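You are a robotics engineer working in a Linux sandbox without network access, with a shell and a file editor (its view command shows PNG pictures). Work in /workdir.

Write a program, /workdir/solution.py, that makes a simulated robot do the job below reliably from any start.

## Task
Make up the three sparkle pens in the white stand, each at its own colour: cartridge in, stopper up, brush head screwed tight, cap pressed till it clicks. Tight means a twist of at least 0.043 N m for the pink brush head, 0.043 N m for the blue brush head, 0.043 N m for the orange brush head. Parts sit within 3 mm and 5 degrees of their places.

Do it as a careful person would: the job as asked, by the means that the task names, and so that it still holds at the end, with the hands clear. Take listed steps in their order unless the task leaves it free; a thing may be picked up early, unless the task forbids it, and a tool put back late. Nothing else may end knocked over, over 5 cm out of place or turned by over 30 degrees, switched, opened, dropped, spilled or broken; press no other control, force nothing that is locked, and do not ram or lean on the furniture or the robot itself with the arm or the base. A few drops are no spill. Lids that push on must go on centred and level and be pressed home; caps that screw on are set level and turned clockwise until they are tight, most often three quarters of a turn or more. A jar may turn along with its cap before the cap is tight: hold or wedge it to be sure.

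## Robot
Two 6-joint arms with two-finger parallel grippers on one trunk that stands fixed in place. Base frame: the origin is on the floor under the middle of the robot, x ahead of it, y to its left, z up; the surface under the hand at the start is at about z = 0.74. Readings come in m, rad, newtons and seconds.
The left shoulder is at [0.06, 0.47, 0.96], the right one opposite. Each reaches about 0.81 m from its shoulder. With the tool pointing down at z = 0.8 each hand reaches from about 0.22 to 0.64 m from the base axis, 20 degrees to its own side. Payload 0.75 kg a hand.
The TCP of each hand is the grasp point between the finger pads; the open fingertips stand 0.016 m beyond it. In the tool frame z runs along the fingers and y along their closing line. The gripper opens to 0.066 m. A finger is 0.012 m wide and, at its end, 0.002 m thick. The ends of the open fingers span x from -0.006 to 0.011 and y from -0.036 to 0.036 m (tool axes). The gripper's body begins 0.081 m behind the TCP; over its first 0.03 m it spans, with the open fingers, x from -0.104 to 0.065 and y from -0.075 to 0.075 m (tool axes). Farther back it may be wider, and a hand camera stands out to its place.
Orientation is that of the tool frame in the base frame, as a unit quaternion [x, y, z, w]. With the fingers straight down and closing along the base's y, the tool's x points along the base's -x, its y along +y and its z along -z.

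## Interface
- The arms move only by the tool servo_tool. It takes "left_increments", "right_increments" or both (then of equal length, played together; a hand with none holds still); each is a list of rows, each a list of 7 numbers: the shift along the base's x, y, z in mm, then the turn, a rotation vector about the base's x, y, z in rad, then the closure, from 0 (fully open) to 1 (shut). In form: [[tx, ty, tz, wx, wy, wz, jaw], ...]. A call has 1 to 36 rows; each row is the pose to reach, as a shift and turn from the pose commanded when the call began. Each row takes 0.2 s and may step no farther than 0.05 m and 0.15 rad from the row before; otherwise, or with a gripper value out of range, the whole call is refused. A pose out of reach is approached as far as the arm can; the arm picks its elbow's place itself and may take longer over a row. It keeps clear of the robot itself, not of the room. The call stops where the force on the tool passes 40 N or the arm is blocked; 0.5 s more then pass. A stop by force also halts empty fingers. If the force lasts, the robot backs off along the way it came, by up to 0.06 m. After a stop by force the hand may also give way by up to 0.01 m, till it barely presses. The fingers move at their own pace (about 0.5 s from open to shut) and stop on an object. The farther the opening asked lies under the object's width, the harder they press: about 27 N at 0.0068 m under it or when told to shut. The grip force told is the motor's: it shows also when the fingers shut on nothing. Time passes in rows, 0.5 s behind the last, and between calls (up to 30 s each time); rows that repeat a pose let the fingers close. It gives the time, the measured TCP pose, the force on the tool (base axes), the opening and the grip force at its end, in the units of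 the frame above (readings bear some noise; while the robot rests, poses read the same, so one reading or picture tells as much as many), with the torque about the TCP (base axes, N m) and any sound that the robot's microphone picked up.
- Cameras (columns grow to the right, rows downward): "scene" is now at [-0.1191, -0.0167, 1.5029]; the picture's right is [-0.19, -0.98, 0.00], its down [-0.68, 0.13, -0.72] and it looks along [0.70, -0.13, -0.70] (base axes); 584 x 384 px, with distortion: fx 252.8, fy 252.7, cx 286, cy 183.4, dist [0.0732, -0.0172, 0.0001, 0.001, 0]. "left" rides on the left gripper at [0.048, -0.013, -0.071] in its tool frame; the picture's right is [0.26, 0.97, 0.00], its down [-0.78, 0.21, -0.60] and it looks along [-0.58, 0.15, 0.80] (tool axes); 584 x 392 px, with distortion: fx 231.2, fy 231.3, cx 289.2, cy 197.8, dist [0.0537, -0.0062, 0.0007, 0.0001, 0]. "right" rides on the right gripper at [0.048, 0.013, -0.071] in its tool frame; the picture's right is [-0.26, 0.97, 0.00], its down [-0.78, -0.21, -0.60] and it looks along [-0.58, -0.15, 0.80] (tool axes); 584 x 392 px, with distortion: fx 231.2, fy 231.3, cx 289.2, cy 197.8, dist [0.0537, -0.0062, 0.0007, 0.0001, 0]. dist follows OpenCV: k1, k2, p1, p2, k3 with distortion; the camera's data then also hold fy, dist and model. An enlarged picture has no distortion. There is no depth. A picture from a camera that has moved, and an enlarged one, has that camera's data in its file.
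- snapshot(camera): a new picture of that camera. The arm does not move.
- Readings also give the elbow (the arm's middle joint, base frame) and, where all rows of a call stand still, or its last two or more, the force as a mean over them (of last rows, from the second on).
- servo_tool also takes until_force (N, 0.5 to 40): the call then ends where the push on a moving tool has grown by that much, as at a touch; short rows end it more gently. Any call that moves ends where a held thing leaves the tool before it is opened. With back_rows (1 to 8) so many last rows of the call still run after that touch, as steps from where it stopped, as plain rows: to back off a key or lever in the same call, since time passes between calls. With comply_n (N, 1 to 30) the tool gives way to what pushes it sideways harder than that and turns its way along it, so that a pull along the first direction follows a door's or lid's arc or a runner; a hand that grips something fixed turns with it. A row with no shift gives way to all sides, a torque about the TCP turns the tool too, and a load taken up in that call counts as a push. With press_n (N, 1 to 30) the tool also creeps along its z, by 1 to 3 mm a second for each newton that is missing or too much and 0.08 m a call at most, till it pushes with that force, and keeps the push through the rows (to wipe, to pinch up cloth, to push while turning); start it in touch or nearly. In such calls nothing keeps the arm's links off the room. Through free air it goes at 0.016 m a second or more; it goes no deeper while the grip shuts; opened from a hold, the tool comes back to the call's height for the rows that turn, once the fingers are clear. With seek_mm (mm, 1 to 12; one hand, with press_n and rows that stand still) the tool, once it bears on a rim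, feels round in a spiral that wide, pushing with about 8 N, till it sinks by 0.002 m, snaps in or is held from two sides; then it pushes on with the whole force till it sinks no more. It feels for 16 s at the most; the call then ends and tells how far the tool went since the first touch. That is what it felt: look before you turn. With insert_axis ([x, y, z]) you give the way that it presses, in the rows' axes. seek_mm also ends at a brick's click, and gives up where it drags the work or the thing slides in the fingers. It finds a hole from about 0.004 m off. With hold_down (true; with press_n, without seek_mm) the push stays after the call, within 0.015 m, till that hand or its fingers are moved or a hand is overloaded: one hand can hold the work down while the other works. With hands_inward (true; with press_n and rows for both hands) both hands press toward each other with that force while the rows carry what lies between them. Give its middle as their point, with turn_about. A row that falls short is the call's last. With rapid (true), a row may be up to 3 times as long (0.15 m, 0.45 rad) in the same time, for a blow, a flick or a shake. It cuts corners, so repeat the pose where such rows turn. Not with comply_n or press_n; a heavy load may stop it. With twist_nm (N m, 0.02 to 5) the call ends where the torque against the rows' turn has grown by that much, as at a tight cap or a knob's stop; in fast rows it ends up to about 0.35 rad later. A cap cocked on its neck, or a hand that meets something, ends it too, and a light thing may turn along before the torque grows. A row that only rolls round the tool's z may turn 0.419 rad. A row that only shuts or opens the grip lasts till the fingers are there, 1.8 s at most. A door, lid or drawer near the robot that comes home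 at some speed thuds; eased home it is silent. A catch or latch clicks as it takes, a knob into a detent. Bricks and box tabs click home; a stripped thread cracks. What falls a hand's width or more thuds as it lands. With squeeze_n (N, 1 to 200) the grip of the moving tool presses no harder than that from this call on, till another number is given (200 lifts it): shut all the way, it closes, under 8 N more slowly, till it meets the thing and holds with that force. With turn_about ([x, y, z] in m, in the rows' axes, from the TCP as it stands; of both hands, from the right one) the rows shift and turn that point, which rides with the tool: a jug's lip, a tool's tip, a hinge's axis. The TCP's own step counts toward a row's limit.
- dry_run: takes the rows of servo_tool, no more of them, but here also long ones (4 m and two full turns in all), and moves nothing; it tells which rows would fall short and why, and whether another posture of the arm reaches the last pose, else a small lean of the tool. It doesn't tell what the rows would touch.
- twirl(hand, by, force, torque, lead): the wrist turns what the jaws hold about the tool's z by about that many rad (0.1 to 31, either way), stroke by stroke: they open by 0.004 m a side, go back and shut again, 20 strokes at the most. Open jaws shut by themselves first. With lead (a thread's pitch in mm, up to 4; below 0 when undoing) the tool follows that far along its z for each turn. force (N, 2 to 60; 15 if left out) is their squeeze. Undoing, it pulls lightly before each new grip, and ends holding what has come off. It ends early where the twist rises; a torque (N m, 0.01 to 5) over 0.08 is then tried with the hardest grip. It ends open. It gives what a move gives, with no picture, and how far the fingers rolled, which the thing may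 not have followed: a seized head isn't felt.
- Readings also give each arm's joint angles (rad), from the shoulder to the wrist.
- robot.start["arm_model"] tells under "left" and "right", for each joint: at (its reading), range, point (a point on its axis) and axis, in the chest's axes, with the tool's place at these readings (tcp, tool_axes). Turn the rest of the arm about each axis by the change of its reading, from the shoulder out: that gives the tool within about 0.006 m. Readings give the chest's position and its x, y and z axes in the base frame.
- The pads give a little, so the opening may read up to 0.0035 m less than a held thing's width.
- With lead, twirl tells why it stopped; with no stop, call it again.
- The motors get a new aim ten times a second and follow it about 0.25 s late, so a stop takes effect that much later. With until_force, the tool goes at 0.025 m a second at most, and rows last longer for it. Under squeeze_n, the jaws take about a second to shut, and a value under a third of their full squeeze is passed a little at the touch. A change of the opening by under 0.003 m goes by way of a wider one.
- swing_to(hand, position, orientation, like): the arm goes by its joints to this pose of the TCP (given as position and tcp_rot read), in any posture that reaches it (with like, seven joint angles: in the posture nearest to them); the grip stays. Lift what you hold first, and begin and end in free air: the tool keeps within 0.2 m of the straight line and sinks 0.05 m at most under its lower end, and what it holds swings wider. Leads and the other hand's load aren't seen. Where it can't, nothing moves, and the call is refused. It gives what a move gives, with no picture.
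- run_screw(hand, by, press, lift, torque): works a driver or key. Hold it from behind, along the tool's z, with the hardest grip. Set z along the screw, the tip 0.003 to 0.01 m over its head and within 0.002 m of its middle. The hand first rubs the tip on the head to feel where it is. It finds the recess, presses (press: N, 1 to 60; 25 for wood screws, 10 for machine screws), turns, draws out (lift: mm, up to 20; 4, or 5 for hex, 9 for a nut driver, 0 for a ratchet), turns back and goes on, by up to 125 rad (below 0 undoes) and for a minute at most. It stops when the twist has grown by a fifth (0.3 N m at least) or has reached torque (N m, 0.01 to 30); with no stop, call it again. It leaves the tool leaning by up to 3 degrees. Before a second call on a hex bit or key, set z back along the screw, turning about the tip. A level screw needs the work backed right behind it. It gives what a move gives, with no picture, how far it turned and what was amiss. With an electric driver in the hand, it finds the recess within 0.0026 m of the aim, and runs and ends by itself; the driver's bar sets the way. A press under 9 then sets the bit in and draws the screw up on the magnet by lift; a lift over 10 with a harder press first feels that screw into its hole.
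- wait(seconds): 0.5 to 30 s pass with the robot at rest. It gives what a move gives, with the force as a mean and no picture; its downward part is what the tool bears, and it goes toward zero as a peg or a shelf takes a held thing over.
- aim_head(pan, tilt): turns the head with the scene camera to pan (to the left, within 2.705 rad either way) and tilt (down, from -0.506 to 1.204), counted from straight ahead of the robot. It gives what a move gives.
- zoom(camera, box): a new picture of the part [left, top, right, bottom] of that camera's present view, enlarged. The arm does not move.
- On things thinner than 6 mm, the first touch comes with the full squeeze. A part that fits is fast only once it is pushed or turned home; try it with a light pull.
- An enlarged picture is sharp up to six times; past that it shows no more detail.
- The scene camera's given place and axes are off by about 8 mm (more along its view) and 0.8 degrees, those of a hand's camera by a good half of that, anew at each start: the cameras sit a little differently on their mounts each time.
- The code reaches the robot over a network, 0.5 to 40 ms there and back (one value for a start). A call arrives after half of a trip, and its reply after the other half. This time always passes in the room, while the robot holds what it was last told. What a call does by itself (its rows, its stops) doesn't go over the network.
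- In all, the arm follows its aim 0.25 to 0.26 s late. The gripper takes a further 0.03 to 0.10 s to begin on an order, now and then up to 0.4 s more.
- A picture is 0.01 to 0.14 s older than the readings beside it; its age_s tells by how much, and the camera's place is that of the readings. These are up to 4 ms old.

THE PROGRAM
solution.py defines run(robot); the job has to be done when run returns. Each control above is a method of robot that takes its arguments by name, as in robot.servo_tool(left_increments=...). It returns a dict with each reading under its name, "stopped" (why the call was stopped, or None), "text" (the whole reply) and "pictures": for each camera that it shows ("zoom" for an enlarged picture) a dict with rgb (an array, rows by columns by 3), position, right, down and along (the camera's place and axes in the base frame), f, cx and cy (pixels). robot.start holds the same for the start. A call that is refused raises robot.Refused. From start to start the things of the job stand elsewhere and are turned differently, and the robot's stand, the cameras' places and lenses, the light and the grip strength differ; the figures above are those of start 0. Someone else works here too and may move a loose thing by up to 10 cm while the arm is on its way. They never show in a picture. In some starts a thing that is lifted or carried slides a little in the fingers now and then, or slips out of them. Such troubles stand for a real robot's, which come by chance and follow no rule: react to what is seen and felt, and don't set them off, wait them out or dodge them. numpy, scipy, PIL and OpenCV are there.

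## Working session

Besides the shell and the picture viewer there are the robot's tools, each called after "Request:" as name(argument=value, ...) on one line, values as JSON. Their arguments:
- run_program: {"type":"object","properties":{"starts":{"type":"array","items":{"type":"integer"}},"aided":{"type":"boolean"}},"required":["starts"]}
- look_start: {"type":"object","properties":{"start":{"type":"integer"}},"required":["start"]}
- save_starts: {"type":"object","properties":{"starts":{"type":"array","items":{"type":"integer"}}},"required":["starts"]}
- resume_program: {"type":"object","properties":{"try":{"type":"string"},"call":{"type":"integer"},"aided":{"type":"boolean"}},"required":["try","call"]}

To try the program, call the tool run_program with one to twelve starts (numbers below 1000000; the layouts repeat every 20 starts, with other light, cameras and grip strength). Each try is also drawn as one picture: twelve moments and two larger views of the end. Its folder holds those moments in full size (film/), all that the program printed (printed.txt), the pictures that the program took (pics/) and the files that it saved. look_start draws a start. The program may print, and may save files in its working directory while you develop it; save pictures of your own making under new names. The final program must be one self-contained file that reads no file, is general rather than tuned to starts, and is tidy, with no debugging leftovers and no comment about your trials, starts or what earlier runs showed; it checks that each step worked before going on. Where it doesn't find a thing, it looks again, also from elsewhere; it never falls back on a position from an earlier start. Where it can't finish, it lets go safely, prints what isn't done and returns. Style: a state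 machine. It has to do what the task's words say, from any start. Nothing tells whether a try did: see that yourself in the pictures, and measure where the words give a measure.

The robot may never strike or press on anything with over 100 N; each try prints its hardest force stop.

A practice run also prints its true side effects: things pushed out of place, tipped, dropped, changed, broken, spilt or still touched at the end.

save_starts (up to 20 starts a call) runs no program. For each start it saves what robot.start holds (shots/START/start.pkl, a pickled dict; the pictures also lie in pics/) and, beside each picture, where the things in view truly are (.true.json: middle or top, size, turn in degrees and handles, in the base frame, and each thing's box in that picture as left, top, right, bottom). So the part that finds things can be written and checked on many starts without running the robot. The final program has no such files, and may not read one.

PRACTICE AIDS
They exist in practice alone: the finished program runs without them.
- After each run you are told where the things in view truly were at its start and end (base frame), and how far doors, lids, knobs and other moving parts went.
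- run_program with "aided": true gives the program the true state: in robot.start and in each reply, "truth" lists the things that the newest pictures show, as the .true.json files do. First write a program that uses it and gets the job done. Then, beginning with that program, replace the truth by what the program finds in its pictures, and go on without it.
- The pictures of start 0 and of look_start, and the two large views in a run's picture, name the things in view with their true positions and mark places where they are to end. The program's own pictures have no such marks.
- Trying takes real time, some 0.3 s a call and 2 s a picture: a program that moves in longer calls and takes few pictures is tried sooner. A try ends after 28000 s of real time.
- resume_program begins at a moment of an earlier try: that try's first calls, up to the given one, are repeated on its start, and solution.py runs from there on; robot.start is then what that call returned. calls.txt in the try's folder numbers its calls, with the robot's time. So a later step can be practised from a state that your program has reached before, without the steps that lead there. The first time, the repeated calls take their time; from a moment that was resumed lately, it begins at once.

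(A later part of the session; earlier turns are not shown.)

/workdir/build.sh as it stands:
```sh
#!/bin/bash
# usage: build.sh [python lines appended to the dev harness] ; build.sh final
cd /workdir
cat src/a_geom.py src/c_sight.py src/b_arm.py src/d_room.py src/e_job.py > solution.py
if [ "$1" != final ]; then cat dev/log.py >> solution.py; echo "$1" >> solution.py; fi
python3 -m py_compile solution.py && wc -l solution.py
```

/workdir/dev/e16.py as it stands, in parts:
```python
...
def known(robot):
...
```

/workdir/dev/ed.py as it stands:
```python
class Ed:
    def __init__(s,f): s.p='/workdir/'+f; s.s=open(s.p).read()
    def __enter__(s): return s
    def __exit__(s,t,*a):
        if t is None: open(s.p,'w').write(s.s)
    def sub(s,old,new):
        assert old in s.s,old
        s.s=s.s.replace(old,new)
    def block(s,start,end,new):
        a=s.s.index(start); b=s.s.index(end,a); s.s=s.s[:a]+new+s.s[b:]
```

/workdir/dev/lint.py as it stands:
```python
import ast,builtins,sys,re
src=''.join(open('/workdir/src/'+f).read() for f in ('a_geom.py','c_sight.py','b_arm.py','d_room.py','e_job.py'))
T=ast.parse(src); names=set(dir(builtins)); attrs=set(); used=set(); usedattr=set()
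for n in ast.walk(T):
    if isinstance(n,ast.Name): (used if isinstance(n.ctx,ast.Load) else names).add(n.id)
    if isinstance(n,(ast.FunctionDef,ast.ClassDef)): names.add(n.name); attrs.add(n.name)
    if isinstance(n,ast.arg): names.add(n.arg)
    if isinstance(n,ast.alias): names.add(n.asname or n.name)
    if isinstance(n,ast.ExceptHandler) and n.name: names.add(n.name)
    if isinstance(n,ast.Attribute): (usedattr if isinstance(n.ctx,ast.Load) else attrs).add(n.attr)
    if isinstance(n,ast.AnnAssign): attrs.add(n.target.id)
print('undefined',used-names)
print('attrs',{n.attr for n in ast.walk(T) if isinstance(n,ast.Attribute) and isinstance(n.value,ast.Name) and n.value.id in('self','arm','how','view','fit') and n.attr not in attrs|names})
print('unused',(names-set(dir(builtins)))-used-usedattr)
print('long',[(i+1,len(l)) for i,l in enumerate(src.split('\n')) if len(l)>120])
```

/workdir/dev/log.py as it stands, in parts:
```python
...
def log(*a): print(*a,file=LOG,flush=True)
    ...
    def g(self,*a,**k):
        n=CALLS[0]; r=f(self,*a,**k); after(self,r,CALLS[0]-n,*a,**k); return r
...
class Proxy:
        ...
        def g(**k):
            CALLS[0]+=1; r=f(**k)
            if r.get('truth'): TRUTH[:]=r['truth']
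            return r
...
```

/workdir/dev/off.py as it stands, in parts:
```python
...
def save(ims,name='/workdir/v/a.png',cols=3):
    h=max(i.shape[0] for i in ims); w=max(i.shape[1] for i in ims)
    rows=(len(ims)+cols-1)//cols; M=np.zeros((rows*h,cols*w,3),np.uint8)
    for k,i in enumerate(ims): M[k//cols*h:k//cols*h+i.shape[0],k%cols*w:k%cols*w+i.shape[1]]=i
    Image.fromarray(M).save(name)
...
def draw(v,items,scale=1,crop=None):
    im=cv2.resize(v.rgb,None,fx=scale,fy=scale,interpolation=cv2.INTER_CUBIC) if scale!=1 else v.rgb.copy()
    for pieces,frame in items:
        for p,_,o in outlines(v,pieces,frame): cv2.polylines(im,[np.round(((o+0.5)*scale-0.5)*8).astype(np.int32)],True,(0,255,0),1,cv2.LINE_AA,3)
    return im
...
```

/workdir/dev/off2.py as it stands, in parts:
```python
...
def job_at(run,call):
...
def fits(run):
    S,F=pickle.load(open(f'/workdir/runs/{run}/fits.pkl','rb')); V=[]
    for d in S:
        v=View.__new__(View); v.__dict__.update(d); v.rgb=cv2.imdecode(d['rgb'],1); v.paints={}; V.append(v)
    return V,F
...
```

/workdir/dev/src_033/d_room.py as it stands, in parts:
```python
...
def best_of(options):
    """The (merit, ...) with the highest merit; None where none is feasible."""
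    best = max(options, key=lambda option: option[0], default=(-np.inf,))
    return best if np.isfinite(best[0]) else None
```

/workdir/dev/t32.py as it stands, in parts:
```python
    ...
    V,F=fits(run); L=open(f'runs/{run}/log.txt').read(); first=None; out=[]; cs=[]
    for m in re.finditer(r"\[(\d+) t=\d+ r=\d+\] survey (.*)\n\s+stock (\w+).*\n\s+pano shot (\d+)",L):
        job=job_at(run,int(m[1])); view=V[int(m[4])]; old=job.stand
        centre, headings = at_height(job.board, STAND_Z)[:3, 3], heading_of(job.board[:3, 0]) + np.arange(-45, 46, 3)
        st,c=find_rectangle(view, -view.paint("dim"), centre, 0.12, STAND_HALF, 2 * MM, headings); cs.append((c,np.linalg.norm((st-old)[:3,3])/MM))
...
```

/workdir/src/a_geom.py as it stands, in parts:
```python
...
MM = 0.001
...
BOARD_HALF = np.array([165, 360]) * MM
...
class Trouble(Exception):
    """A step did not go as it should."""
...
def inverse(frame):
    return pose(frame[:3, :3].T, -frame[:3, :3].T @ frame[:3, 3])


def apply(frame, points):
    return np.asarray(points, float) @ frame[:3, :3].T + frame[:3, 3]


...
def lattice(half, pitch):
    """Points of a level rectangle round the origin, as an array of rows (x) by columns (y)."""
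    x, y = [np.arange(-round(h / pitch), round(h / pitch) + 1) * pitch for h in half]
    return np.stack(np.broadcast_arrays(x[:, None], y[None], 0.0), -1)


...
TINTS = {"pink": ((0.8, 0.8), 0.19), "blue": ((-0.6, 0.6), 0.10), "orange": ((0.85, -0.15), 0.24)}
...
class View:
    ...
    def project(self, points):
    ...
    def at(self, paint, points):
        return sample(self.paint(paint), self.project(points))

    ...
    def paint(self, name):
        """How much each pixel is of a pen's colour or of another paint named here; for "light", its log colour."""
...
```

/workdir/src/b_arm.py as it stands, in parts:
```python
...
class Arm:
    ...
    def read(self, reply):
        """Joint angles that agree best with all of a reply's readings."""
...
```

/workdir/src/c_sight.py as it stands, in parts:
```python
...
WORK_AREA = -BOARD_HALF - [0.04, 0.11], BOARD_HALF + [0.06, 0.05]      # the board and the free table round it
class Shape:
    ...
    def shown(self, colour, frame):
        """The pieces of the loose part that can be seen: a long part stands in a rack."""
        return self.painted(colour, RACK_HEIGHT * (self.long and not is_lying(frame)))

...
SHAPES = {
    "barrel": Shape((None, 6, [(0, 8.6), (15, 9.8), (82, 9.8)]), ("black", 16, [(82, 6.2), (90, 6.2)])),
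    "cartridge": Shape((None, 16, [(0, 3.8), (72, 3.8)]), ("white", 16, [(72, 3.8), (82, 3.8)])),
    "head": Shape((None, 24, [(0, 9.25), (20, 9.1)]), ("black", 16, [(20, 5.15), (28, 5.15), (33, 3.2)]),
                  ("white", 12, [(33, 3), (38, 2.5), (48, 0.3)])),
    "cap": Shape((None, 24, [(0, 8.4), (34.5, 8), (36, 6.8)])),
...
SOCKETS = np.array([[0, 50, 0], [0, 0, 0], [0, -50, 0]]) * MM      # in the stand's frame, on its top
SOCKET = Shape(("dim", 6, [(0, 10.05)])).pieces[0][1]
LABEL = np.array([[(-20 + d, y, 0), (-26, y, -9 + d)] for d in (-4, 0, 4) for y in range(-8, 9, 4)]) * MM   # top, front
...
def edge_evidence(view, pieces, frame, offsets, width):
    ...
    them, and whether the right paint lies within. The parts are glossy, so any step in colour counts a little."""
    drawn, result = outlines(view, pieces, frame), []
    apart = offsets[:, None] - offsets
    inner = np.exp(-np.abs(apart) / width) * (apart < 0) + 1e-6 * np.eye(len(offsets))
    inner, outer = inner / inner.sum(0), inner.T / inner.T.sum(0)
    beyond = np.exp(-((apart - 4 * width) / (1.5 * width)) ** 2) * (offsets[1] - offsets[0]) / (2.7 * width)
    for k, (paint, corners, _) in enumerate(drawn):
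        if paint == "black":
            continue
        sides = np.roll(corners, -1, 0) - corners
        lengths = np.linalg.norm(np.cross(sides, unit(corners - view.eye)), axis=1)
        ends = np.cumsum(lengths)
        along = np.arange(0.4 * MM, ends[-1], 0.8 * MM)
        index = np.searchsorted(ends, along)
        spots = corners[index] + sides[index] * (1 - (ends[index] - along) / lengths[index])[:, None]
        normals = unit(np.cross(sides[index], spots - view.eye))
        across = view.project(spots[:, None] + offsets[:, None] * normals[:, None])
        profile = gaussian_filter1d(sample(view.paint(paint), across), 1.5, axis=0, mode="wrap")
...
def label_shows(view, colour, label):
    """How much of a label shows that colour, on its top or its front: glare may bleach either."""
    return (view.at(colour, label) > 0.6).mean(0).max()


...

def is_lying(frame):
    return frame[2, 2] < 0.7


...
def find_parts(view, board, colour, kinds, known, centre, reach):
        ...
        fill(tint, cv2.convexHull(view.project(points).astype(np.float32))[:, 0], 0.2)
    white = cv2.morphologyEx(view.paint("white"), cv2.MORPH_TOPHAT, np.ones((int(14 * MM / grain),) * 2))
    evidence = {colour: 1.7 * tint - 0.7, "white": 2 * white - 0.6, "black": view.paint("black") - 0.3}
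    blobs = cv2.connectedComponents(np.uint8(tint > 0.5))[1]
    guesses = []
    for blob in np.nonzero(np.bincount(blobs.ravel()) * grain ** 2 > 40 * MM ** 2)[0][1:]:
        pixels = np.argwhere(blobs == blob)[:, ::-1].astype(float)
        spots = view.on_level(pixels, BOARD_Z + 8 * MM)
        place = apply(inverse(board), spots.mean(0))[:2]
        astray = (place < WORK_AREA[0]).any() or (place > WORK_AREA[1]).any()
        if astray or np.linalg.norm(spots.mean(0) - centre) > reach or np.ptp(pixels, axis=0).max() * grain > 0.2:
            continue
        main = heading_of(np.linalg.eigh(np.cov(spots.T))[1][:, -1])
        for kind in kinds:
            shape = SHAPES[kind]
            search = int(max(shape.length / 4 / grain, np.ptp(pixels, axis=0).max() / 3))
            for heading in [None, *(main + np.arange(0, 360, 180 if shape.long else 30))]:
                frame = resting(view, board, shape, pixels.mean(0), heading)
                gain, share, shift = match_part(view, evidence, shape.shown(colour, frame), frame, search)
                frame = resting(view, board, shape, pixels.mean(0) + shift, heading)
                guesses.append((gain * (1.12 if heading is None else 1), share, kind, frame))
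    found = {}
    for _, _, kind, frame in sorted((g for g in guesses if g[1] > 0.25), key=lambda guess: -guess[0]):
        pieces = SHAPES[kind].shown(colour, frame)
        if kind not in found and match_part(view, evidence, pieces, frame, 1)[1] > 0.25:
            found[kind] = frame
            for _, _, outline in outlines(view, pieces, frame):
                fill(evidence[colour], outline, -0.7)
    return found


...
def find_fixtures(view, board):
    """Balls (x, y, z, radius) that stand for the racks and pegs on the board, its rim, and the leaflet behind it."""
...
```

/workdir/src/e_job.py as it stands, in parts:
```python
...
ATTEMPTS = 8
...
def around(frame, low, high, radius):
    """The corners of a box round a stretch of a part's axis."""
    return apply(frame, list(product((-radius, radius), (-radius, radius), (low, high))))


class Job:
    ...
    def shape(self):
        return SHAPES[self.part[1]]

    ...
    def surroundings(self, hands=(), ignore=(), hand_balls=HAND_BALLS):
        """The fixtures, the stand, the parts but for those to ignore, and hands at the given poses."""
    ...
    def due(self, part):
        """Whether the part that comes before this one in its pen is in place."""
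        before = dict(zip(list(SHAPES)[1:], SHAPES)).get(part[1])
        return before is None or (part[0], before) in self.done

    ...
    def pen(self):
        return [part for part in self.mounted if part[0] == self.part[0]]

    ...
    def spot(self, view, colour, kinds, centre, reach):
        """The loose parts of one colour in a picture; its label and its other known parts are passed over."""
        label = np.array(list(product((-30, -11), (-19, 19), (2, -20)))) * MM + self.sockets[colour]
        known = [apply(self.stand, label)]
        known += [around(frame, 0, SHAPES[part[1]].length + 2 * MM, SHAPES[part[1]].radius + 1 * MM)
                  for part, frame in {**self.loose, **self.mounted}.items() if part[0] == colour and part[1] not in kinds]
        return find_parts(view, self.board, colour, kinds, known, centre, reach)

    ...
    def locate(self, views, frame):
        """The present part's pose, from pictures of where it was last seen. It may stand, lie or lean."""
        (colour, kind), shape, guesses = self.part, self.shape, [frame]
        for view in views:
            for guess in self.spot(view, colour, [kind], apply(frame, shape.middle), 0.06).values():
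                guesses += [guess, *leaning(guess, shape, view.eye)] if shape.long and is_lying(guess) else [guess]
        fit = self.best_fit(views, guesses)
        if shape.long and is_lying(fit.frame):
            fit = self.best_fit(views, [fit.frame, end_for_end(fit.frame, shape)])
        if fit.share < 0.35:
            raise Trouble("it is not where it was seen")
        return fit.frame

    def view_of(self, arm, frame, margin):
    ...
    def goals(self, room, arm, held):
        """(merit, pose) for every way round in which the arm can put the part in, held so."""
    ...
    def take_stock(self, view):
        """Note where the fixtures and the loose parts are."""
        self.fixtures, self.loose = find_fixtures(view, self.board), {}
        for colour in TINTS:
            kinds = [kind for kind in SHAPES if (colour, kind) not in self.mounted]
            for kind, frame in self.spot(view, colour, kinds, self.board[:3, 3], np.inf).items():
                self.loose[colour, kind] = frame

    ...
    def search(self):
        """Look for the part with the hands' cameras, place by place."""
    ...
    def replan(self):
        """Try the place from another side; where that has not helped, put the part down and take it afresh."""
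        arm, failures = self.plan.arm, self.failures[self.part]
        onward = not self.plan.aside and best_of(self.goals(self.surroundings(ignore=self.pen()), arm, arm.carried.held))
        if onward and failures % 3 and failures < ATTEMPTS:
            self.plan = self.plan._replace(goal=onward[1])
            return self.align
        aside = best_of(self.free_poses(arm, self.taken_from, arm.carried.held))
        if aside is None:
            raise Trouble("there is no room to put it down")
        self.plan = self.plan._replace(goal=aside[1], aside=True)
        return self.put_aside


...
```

View /workdir/v/a.png

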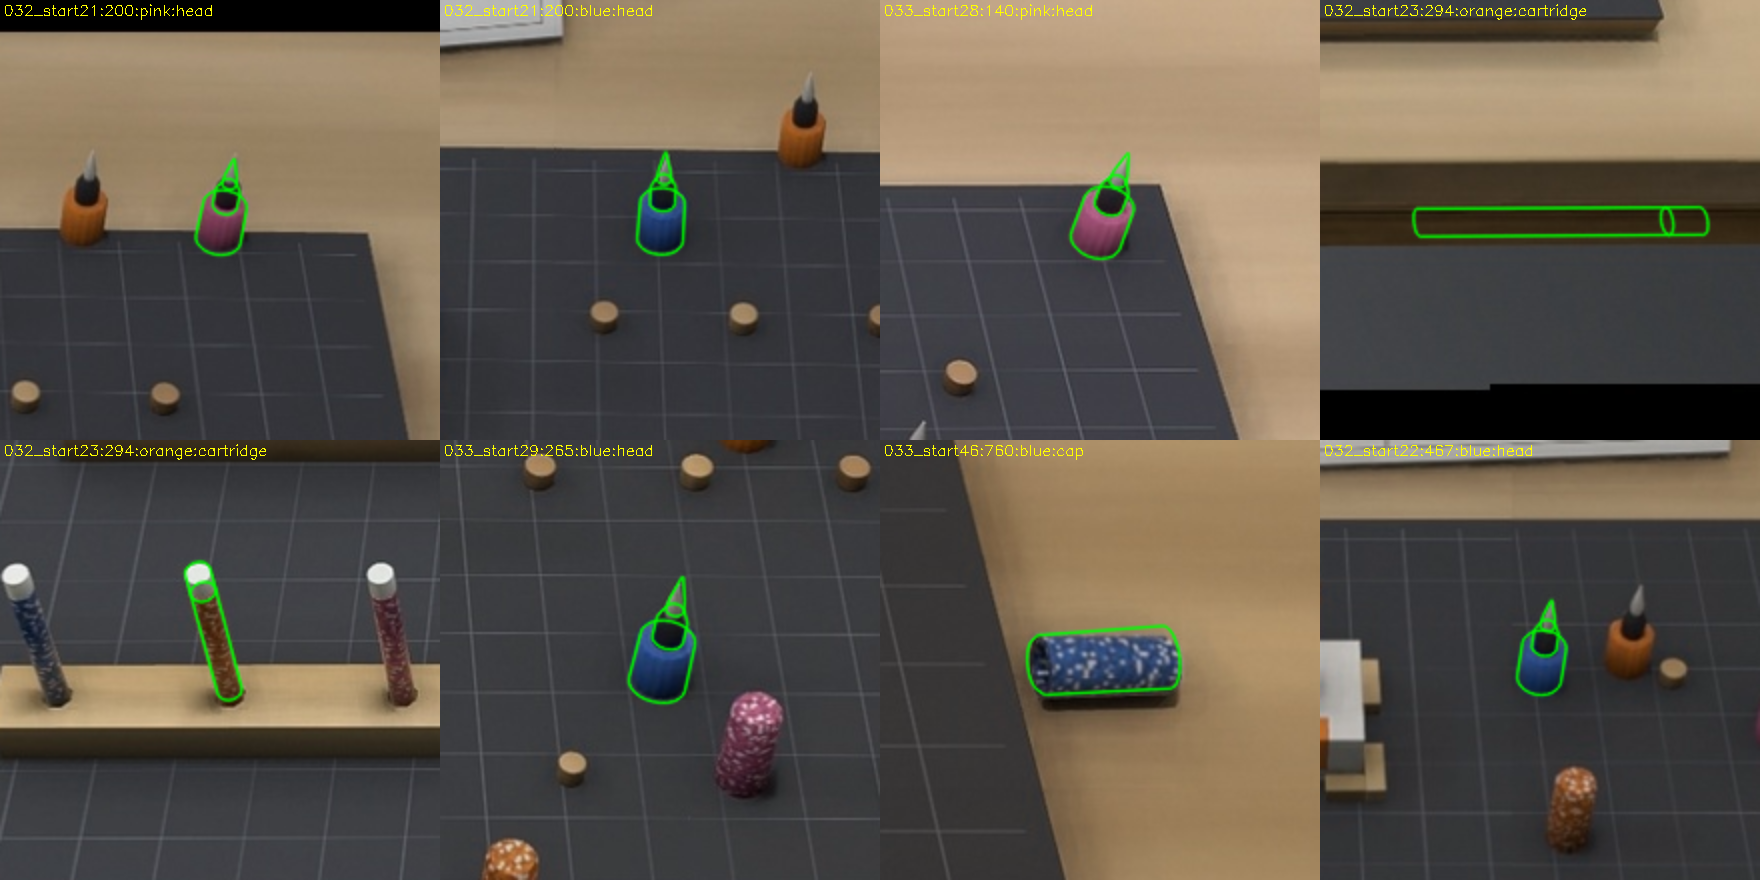

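```bash
cd /workdir; grep -n "WORK_AREA\|DECK_" src/*.py; cat > dev/t34.py <<'E'
exec(open('/workdir/dev/off2.py').read())
import re
run='032_start23'; V,F=fits(run); L=open(f'runs/{run}/log.txt').read()
m=re.search(r"\[294 t=\d+ r=\d+\] survey (.*)\n\s+stock (\w+).*\n\s+pano shot (\d+)",L)
job=job_at(run,294); view=V[int(m[3])]; job.take_stock(view); print(job.loose['orange','cartridge'][:3,3],job.board[:3,3])
save([view.rgb])
E
python3 dev/t34.py
```

```text
src/c_sight.py:5:WORK_AREA = -BOARD_HALF - [0.04, 0.11], BOARD_HALF + [0.06, 0.05]      # the board and the free table round it
src/c_sight.py:255:        astray = (place < WORK_AREA[0]).any() or (place > WORK_AREA[1]).any()
src/d_room.py:5:DECK_EDGE, DECK_Z = 0.195, 0.84        # the robot's own deck
src/d_room.py:35:        return points[:, 2] - np.where(points[:, 0] < DECK_EDGE, DECK_Z, floor_under(self.board, points))
src/e_job.py:302:        space = np.minimum(cdist(places[:, :2], room.balls[:, :2]).min(1), places[:, 0] - DECK_EDGE - 40 * MM)
[ 0.22 -0.3   0.74] [ 0.44 -0.03  0.75]
```

View /workdir/v/a.png

```text
read_image /workdir/v/a.png failed: ret.returncode=1, ret.stderr=b'convert: the picture is 5376x691 pixels; each side may be at most 4096\n'
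```

```bash
cd /workdir; cat > /tmp/e.py <<'E'
exec(open('dev/ed.py').read())
with Ed('src/c_sight.py') as e:
    e.sub('''def is_lying(frame):''','''def in_work_area(board, point):
    place = apply(inverse(board), point)[:2]
    return (WORK_AREA[0] < place).all() and (place < WORK_AREA[1]).all()


def is_lying(frame):''')
    e.block('''        place = apply(inverse(board), spots.mean(0))[:2]''','''            continue
        main =''','''        near = in_work_area(board, spots.mean(0)) and np.linalg.norm(spots.mean(0) - centre) < reach
        if not near or np.ptp(pixels, axis=0).max() * grain > 0.2:
''')
    e.sub('''                guesses.append((gain * (1.12 if heading is None else 1), share, kind, frame))
''','''                if share > 0.25 and in_work_area(board, apply(frame, shape.middle)):
                    guesses.append((gain * (1.12 if heading is None else 1), kind, frame))
''')
    e.sub('''    for _, _, kind, frame in sorted((g for g in guesses if g[1] > 0.25), key=lambda guess: -guess[0]):''','''    for _, kind, frame in sorted(guesses, key=lambda guess: -guess[0]):''')
E
python3 /tmp/e.py; python3 dev/t32.py 032_start23 034_start55; ./build.sh final; python3 dev/lint.py; awk 'length>120{print FILENAME":"FNR": "$0}' src/*.py
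```

```text
032_start23 contrast 0.39..0.51 off 0.7 []
034_start55 contrast 0.39..0.53 off 2.1 ['50:bcar missing', '126:bcar missing', '210:bcar missing', '294:bcar missing', '365:bcar missing']
1717 solution.py
undefined set()
attrs set()
unused {'__init__', '_'}
long [(428, 121), (465, 122), (1108, 122), (1397, 123), (1526, 125), (1705, 121)]
src/c_sight.py:145:             crest = np.maximum(strength - 0.7 * height[:, None], 0) * (np.abs(offsets - offsets[peak, None]) < 2 * width)
src/c_sight.py:182:     return np.array([[label_shows(view, colour, apply(stand, socket + LABEL)) for colour in TINTS] for socket in SOCKETS])
src/e_job.py:152:                   for part, frame in {**self.loose, **self.mounted}.items() if part[0] == colour and part[1] not in kinds]
src/e_job.py:441:         left = [part for part in self.steps if part not in self.done and self.due(part) and self.failures[part] < ATTEMPTS]
src/e_job.py:570:             empty = [("dim", SOCKET + socket) for other, socket in self.sockets.items() if (other, kind) not in self.mounted]
src/e_job.py:749:         onward = not self.plan.aside and best_of(self.goals(self.surroundings(ignore=self.pen()), arm, arm.carried.held))
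```

```bash
cd /workdir; cat > dev/t34.py <<'E'
exec(open('/workdir/dev/off2.py').read())
import re
ims=[]
for run,call in (('034_start55',50),('033_start24',50)):
    V,F=fits(run); L=open(f'runs/{run}/log.txt').read()
    m=re.search(r"\[%d t=\d+ r=\d+\] survey (.*)\n\s+stock (\w+).*\n\s+pano shot (\d+)"%call,L)
    job=job_at(run,call); view=V[int(m[3])]; job.take_stock(view)
    ims.append(cv2.resize(draw(view,[(SHAPES[k].shown(c,f),f) for (c,k),f in job.loose.items()]),(1700,760)))
Image.fromarray(np.vstack(ims)).save('v/a.png')
E
python3 dev/t34.py
```

```text
(no output)
```

View /workdir/v/a.png

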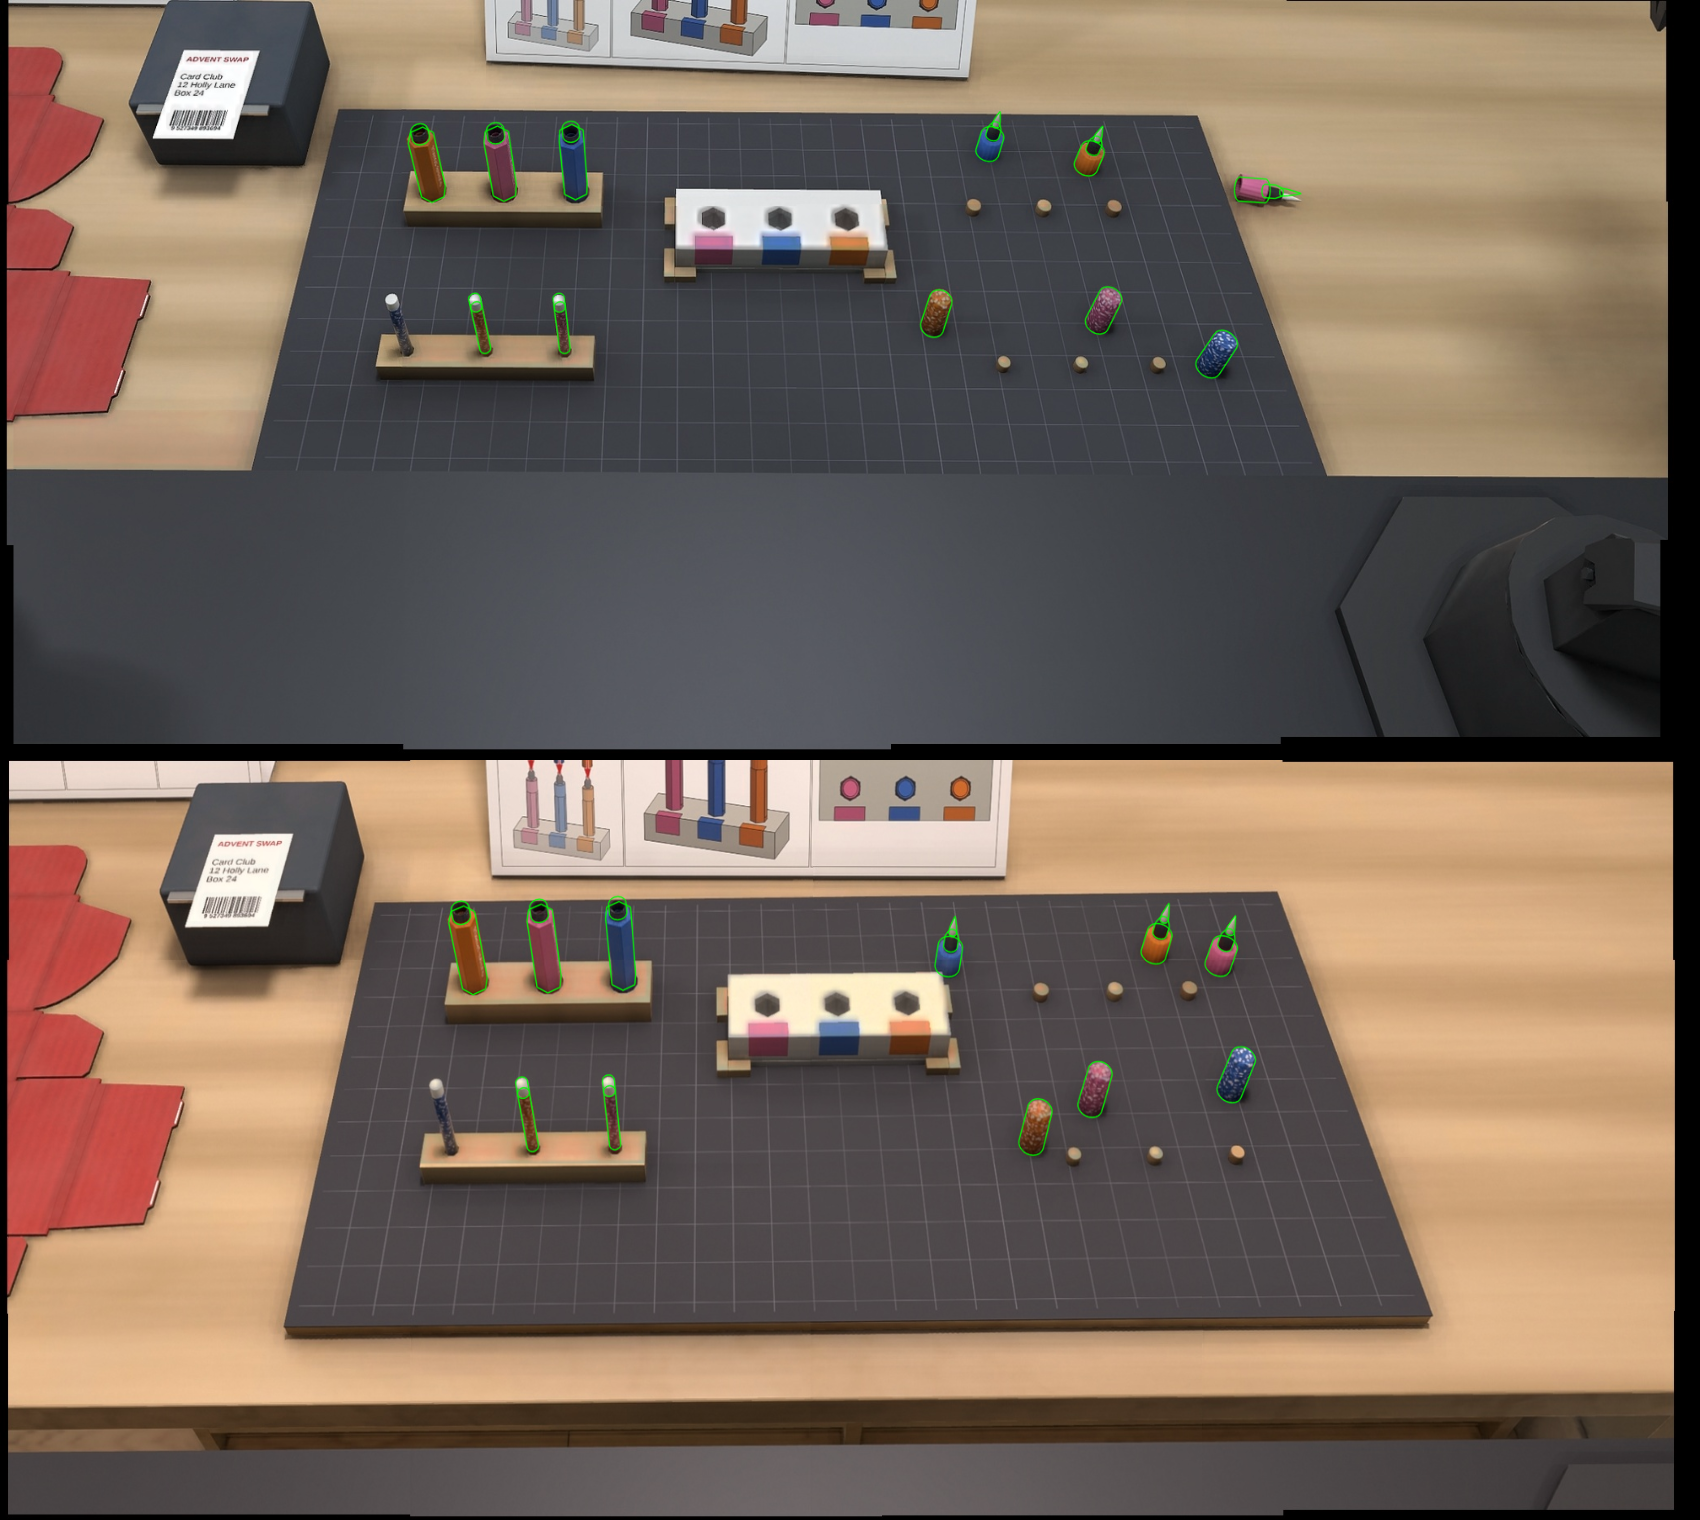

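```bash
cd /workdir; sed -n 135,200p src/a_geom.py; cat > dev/t34.py <<'E'
exec(open('/workdir/dev/off2.py').read())
import re
ims=[]
for run,call in (('034_start55',50),('033_start24',50),('033_start25',46),('033_start34',None)):
    V,F=fits(run); L=open(f'runs/{run}/log.txt').read()
    m=re.search(r"\[(\d+) t=\d+ r=\d+\] survey (.*)\n\s+stock (\w+).*\n\s+pano shot (\d+)",L)
    job=job_at(run,int(m[1])); view=V[int(m[4])]
    f=job.loose['orange','cartridge']; c=view.project(apply(f,[0,0.04,0.05])).astype(int)
    cut=lambda im: cv2.resize(im[c[1]-70:c[1]+70,c[0]-70:c[0]+70],None,fx=3,fy=3,interpolation=cv2.INTER_NEAREST)
    p=view.paint('blue'); col=cv2.applyColorMap(np.uint8(np.clip(p,0,1)*255),cv2.COLORMAP_JET)[...,::-1]
    ims.append(np.vstack([cut(view.rgb),cut(col)]))
    b=view.at('blue',apply(job.board,lattice(BOARD_HALF-0.01,0.002))); print(run,np.percentile(b,[50,90,95,98]).round(2),view.ground)
Image.fromarray(np.hstack(ims)).save('v/a.png')
E
python3 dev/t34.py
```

```text
                         y * g + 2 * p2 * x * y + p1 * (r2 + 2 * y * y)], -1)
        return bent * self.matrix.diagonal()[:2] + self.matrix[:2, 2]

    def rays(self, pixels):
        flat = cv2.undistortPoints(np.asarray(pixels, float).reshape(-1, 1, 2), self.matrix, self.dist)[:, 0]
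        return unit(np.c_[flat, np.ones(len(flat))] @ self.frame[:3, :3].T)

    def on_level(self, pixels, z):
        rays = self.rays(pixels)
        return self.eye + rays * ((z - self.eye[2]) / np.minimum(rays[:, 2], -1e-3))[:, None]

    def inside(self, pixels, margin=2):
        height, width = self.rgb.shape[:2]
        return ((pixels >= margin) & (pixels <= np.array([width, height]) - 1 - margin)).all(-1)

    def at(self, paint, points):
        return sample(self.paint(paint), self.project(points))

    def balance(self, board):
        """Take the board's colour as the measure of this camera's brightness and cast."""
        pixels = self.project(apply(board, lattice(0.9 * BOARD_HALF, 10 * MM)))
        values = sample(self.rgb, pixels)[self.inside(pixels)]
        values = values[(values.mean(1) > 36) & (values.mean(1) < 140)]
        if len(values) > 100:
            self.ground, self.paints = np.median(values, 0), {}

    def enlarged(self, robot, camera, box):
        """A part of this view enlarged, and brought to its brightness: each picture is exposed by itself."""
        close = View(robot.zoom(camera=camera, box=[int(value) for value in box])["pictures"]["zoom"])
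        close.frame, close.ground = self.frame @ inverse(self.told) @ close.told, self.ground
        maps = cv2.initUndistortRectifyMap(self.matrix, self.dist, close.told[:3, :3].T @ self.told[:3, :3],
                                           close.matrix, close.rgb.shape[1::-1], cv2.CV_32FC1)
        coarse, fine = cv2.remap(self.rgb, *maps, cv2.INTER_LINEAR), close.rgb.astype(np.float32)
        fair = (np.minimum(coarse, fine) > 20) & (np.maximum(coarse, fine) < 230)
        even = fine * (np.median(coarse[fair] / fine[fair]) if fair.any() else 1)
        close.rgb = np.uint8(np.minimum(even + ramp(fine, 235, 250) * np.maximum(coarse - even, 0), 255))
        return close

    def paint(self, name):
        """How much each pixel is of a pen's colour or of another paint named here; for "light", its log colour."""
        if not self.paints:
            light = cv2.GaussianBlur(self.rgb.astype(np.float32), (0, 0), 0.7)
            level = np.log((light + 12) / (self.ground + 12)) + [0, 0, 0.07]
            chroma = level[..., [0, 2]] - level[..., [1]]
            bright, warm = light.mean(2) / self.ground.mean(), chroma @ TINTS["orange"][0]
            grey = ramp(np.linalg.norm(chroma, axis=2), 0.22, 0.12)
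            self.paints = {key: ramp(chroma @ way - least, -0.28, 0.28) for key, (way, least) in TINTS.items()}
            self.paints["orange"] *= np.maximum(ramp(chroma[..., 1], 0.0, -0.08), ramp(warm, 0.2, 0.1))
            self.paints.update(white=ramp(bright, 1.0, 2.2) * grey, black=ramp(bright, 1.0, 0.7) * grey,
                               dim=1 - ramp(bright, 0.5, 3.6) * grey, pale=ramp(bright, 1.4, 2.0),
                               light=level.astype(np.float32),
                               wood=ramp(warm, 0.06, 0.12) * ramp(warm, 0.27, 0.21) * ramp(bright, 1.0, 1.5))
        return self.paints[name]


def sample(image, pixels):
    """The image's values at pixels, an array of any shape that ends in (column, row)."""
    flat = pixels.reshape(-1, 2).astype(np.float32)
    count = len(flat)
    flat = np.r_[flat, np.zeros((-count % 512, 2), np.float32)].reshape(-1, 512, 2)
    values = cv2.remap(image, flat, None, cv2.INTER_LINEAR, borderMode=cv2.BORDER_REPLICATE)
    return values.reshape((-1,) + image.shape[2:])[:count].reshape(pixels.shape[:-1] + image.shape[2:])


def fine_lines(rgb):
    """Points on thin pale lines that run over an even ground, and the lines' directions there."""
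034_start55 [0.4  0.42 0.42 0.44] [62. 64. 70.]
033_start24 [0.4  0.41 0.41 0.45] [77. 71. 73.]
033_start25 [0.41 0.41 0.42 0.46] [61. 61. 66.]
033_start34 [0.41 0.43 0.44 0.47] [55. 52. 55.]
```

View /workdir/v/a.png

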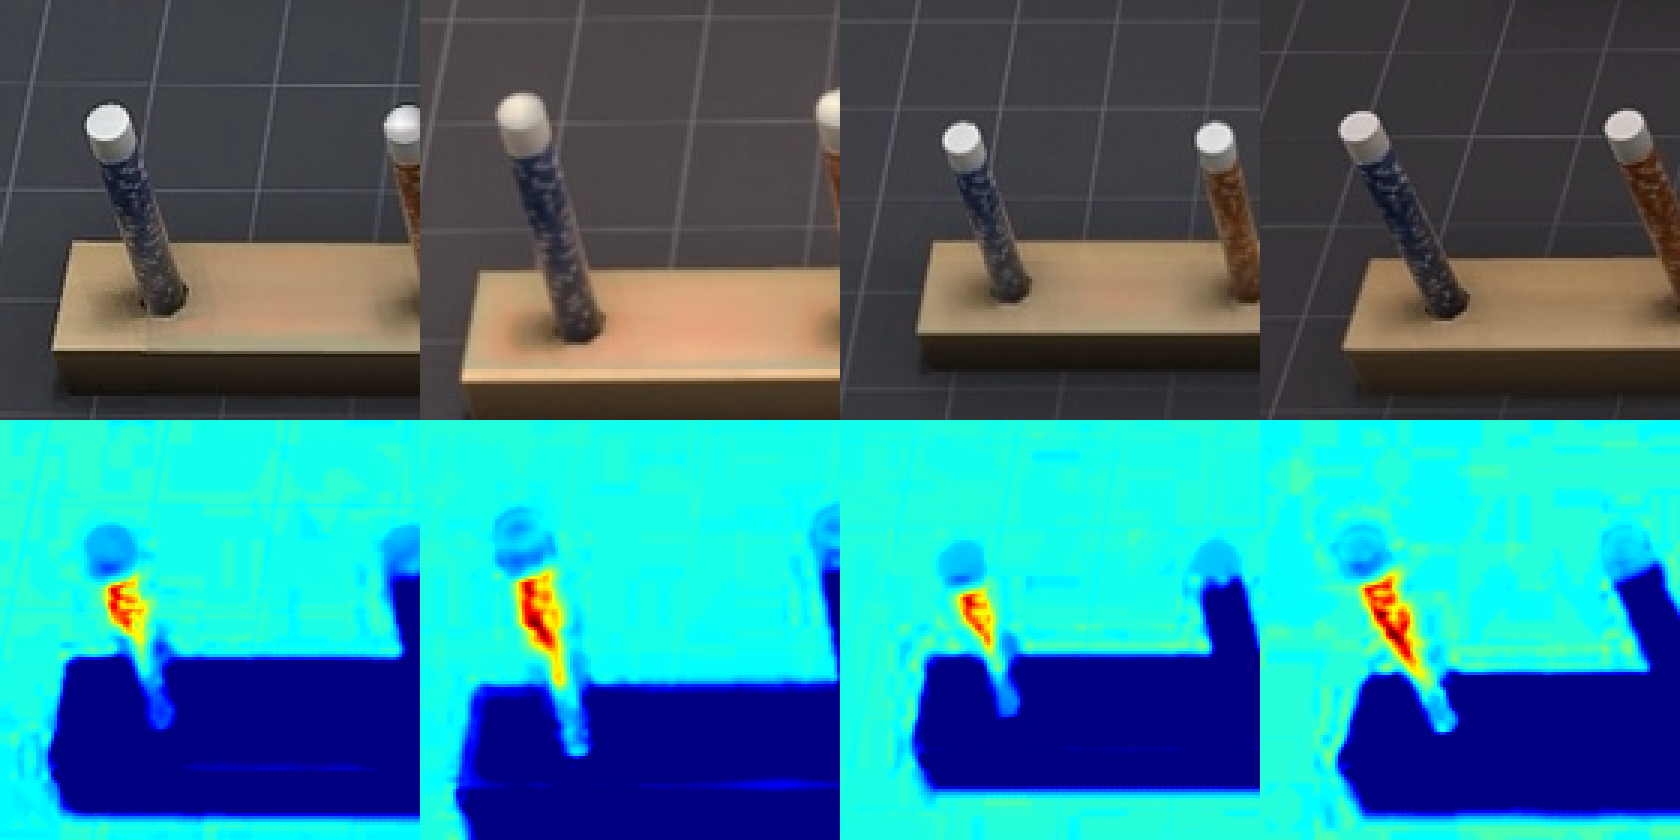

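```bash
cd /workdir; sed -n 1,75p src/c_sight.py; cat > dev/t34.py <<'E'
exec(open('/workdir/dev/off2.py').read())
import re
_m=match_part; R=[]
def match_part(view,ev,pieces,frame,search):
    r=_m(view,ev,pieces,frame,search); R.append((round(float(r[0])),round(float(r[1]),2),len(pieces),is_lying(frame),(frame[:2,3]/MM).round().tolist(),search)); return r
for run in ('034_start55','033_start24','033_start25','033_start34','033_start32'):
    V,F=fits(run); L=open(f'runs/{run}/log.txt').read()
    m=re.search(r"\[(\d+) t=\d+ r=\d+\] survey (.*)\n\s+stock (\w+).*\n\s+pano shot (\d+)",L)
    job=job_at(run,int(m[1])); view=V[int(m[4])]; R.clear(); o=job.loose['orange','cartridge'][:3,3]
    print(run,job.spot(view,'blue',['cartridge'],o+[0.02,0.06,0],0.06).keys(),o); [print('   ',r) for r in R]
E
python3 dev/t34.py
```

```text
# ---------------------------------------------------------------- the parts and how to see them

RACK_HEIGHT = 20 * MM
WORK_AREA = -BOARD_HALF - [0.04, 0.11], BOARD_HALF + [0.06, 0.05]      # the board and the free table round it


class Shape:
    """A part as a stack of convex pieces on its z axis, each (paint, sides, [(height, radius), ...]) in mm."""

    def __init__(self, *pieces):
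        self.pieces = []
        for paint, sides, rings in pieces:
            angles = np.arange(sides) * 2 * np.pi / sides
            points = [(r * np.cos(a), r * np.sin(a), z) for z, r in rings for a in angles]
            self.pieces.append((paint, np.array(points) * MM))
        self.profile = np.array([ring for _, _, rings in pieces for ring in rings]).T * MM
        self.length, self.radius = self.profile.max(1)
        self.long = self.length > 3 * RACK_HEIGHT
        self.middle = self.pieces[0][1][:, 2].max() / 2 * UP
        steps = np.linspace(2 * MM, self.length - 2 * MM, int(self.length / (7 * MM)) + 2)
        self.spine = np.c_[steps[:, None] * UP, self.radius_at(steps)]

    def radius_at(self, height):
        return np.interp(height, *self.profile)

    def painted(self, colour, sunk=0.0):
        """The pieces in that colour, but for what is sunk in a hole."""
        return [(paint or colour, np.maximum(points, [-1, -1, sunk])) for paint, points in self.pieces]

    def shown(self, colour, frame):
        """The pieces of the loose part that can be seen: a long part stands in a rack."""
        return self.painted(colour, RACK_HEIGHT * (self.long and not is_lying(frame)))

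    def balls(self, frame):
        return np.c_[apply(frame, self.spine[:, :3]), self.spine[:, 3]]


SHAPES = {
    "barrel": Shape((None, 6, [(0, 8.6), (15, 9.8), (82, 9.8)]), ("black", 16, [(82, 6.2), (90, 6.2)])),
    "cartridge": Shape((None, 16, [(0, 3.8), (72, 3.8)]), ("white", 16, [(72, 3.8), (82, 3.8)])),
    "head": Shape((None, 24, [(0, 9.25), (20, 9.1)]), ("black", 16, [(20, 5.15), (28, 5.15), (33, 3.2)]),
                  ("white", 12, [(33, 3), (38, 2.5), (48, 0.3)])),
    "cap": Shape((None, 24, [(0, 8.4), (34.5, 8), (36, 6.8)])),
}
STAND_Z = BOARD_Z + 30 * MM
STAND_HALF = np.array([26, 78]) * MM
SOCKETS = np.array([[0, 50, 0], [0, 0, 0], [0, -50, 0]]) * MM      # in the stand's frame, on its top
SOCKET = Shape(("dim", 6, [(0, 10.05)])).pieces[0][1]
LABEL = np.array([[(-20 + d, y, 0), (-26, y, -9 + d)] for d in (-4, 0, 4) for y in range(-8, 9, 4)]) * MM   # top, front


def outlines(view, pieces, frame):
    """Each piece's paint, and the corners of its outline in space and in the picture; the farthest piece first."""
    result = []
    for paint, points in pieces:
        points = apply(frame, points)
        pixels = view.project(points)
        corners = cv2.convexHull(pixels.astype(np.float32), returnPoints=False)[:, 0]
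        result.append((np.linalg.norm(points.mean(0) - view.eye), paint, points[corners], pixels[corners]))
    return [piece[1:] for piece in sorted(result, key=lambda piece: -piece[0])]


def edge_evidence(view, pieces, frame, offsets, width):
    """Spots on the outlines that the camera sees, with their normals, how well an edge shows at each offset from
    them, and whether the right paint lies within. The parts are glossy, so any step in colour counts a little."""
    drawn, result = outlines(view, pieces, frame), []
    apart = offsets[:, None] - offsets
    inner = np.exp(-np.abs(apart) / width) * (apart < 0) + 1e-6 * np.eye(len(offsets))
    inner, outer = inner / inner.sum(0), inner.T / inner.T.sum(0)
    beyond = np.exp(-((apart - 4 * width) / (1.5 * width)) ** 2) * (offsets[1] - offsets[0]) / (2.7 * width)
    for k, (paint, corners, _) in enumerate(drawn):
        if paint == "black":
            continue
        sides = np.roll(corners, -1, 0) - corners
034_start55 dict_keys([]) [0.29 0.12 0.75]
    (138, 0.13, 2, np.False_, [301.0, 180.0], 32)
    (-704, -0.43, 2, np.True_, [358.0, 207.0], 32)
    (-418, -0.26, 2, np.True_, [294.0, 175.0], 32)
033_start24 dict_keys([]) [0.38 0.14 0.75]
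    (303, 0.24, 2, np.False_, [388.0, 197.0], 35)
    (-525, -0.29, 2, np.True_, [453.0, 221.0], 35)
    (-190, -0.11, 2, np.True_, [386.0, 196.0], 35)
033_start25 dict_keys([]) [0.3  0.13 0.75]
    (133, 0.18, 2, np.False_, [308.0, 191.0], 27)
    (-500, -0.41, 2, np.True_, [366.0, 219.0], 27)
    (-278, -0.23, 2, np.True_, [302.0, 187.0], 27)
033_start34 dict_keys(['cartridge']) [0.39 0.28 0.75]
    (404, 0.43, 2, np.False_, [395.0, 340.0], 27)
    (-175, -0.14, 2, np.True_, [457.0, 380.0], 27)
    (69, 0.06, 2, np.True_, [395.0, 342.0], 27)
    (400, 0.41, 2, np.False_, [389.0, 336.0], 1)
033_start32 dict_keys(['cartridge']) [0.39 0.12 0.75]
    (365, 0.36, 2, np.False_, [393.0, 176.0], 31)
    (-379, -0.26, 2, np.True_, [458.0, 198.0], 31)
    (-78, -0.05, 2, np.True_, [390.0, 175.0], 31)
    (361, 0.35, 2, np.False_, [387.0, 174.0], 1)
```

```bash
cd /workdir; cat > /tmp/e.py <<'E'
exec(open('dev/ed.py').read())
with Ed('src/c_sight.py') as e:
    e.sub('''                if share > 0.25 and in_work_area(board, apply(frame, shape.middle)):
                    guesses.append((gain * (1.12 if heading is None else 1), kind, frame))
''','''                least = 0.05 if kind == "cartridge" and heading is None else 0.25      # a rack's glow greys its ink
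                if share > least and in_work_area(board, apply(frame, shape.middle)):
                    guesses.append((gain * (1.12 if heading is None else 1), least, kind, frame))
''')
    e.sub('''    for _, kind, frame in sorted(guesses''','''    for _, least, kind, frame in sorted(guesses''')
    e.sub('''frame, 1)[1] > 0.25:''','''frame, 1)[1] > least:''')
    e.sub('''            crest = np.maximum(strength - 0.7 * height[:, None], 0) * (np.abs(offsets - offsets[peak, None]) < 2 * width)
''','''            near = np.abs(offsets - offsets[peak, None]) < 2 * width
            crest = np.maximum(strength - 0.7 * height[:, None], 0) * near
''')
    e.sub('''    return np.array([[label_shows(view, colour, apply(stand, socket + LABEL)) for colour in TINTS] for socket in SOCKETS])
''','''    labels = [apply(stand, socket + LABEL) for socket in SOCKETS]
    return np.array([[label_shows(view, colour, label) for colour in TINTS] for label in labels])
''')
with Ed('src/e_job.py') as e:
    e.sub('''        """Note where the fixtures and the loose parts are."""
        self.fixtures, self.loose = find_fixtures(view, self.board), {}
''','''        """Note where the fixtures and the loose parts are. A part that is hidden counts as where it was."""
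        self.fixtures = find_fixtures(view, self.board)
''')
    e.sub('''        if fit.share < 0.35:
            raise Trouble("it is not where it was seen")
''','''        if fit.share < 0.35:
            del self.loose[self.part]
            raise Trouble("it is not where it was seen")
''')
    e.sub('''        known += [around(frame, 0, SHAPES[part[1]].length + 2 * MM, SHAPES[part[1]].radius + 1 * MM)
                  for part, frame in {**self.loose, **self.mounted}.items() if part[0] == colour and part[1] not in kinds]
''','''        for (tint, kind), frame in {**self.loose, **self.mounted}.items():
            if tint == colour and kind not in kinds:
                known.append(around(frame, 0, SHAPES[kind].length + 2 * MM, SHAPES[kind].radius + 1 * MM))
''')
    e.sub('''        left = [part for part in self.steps if part not in self.done and self.due(part) and self.failures[part] < ATTEMPTS]
''','''        left = [part for part in self.steps
                if part not in self.done and self.due(part) and self.failures[part] < ATTEMPTS]
''')
    e.sub('''            empty = [("dim", SOCKET + socket) for other, socket in self.sockets.items() if (other, kind) not in self.mounted]
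''','''            empty = [("dim", SOCKET + socket) for tint, socket in self.sockets.items()
                     if (tint, kind) not in self.mounted]
''')
    e.sub('''        arm, failures = self.plan.arm, self.failures[self.part]
        onward = not self.plan.aside and best_of(self.goals(self.surroundings(ignore=self.pen()), arm, arm.carried.held))
''','''        arm, failures, room = self.plan.arm, self.failures[self.part], self.surroundings(ignore=self.pen())
        onward = not self.plan.aside and best_of(self.goals(room, arm, arm.carried.held))
''')
E
python3 /tmp/e.py; python3 dev/t32.py 034_start55 033_start24 033_start25 033_start31; ./build.sh final; python3 dev/lint.py
```

```text
034_start55 contrast 0.39..0.53 off 2.1 []
033_start24 contrast 0.32..0.43 off 1.3 []
033_start25 contrast 0.40..0.54 off 0.6 []
033_start31 contrast 0.39..0.52 off 0.5 ['203:bhea missing', '269:bhea missing', '361:bhea missing', '434:bhea missing', '498:bhea missing', '713:bhea missing', '1295:bhea missing', '1365:bhea missing']
1724 solution.py
undefined set()
attrs set()
unused {'_', '__init__'}
long []
```

```bash
cd /workdir; ./build.sh ''; rm -rf dev/src_036; cp -r src dev/src_036
```

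```text
1834 solution.py
```

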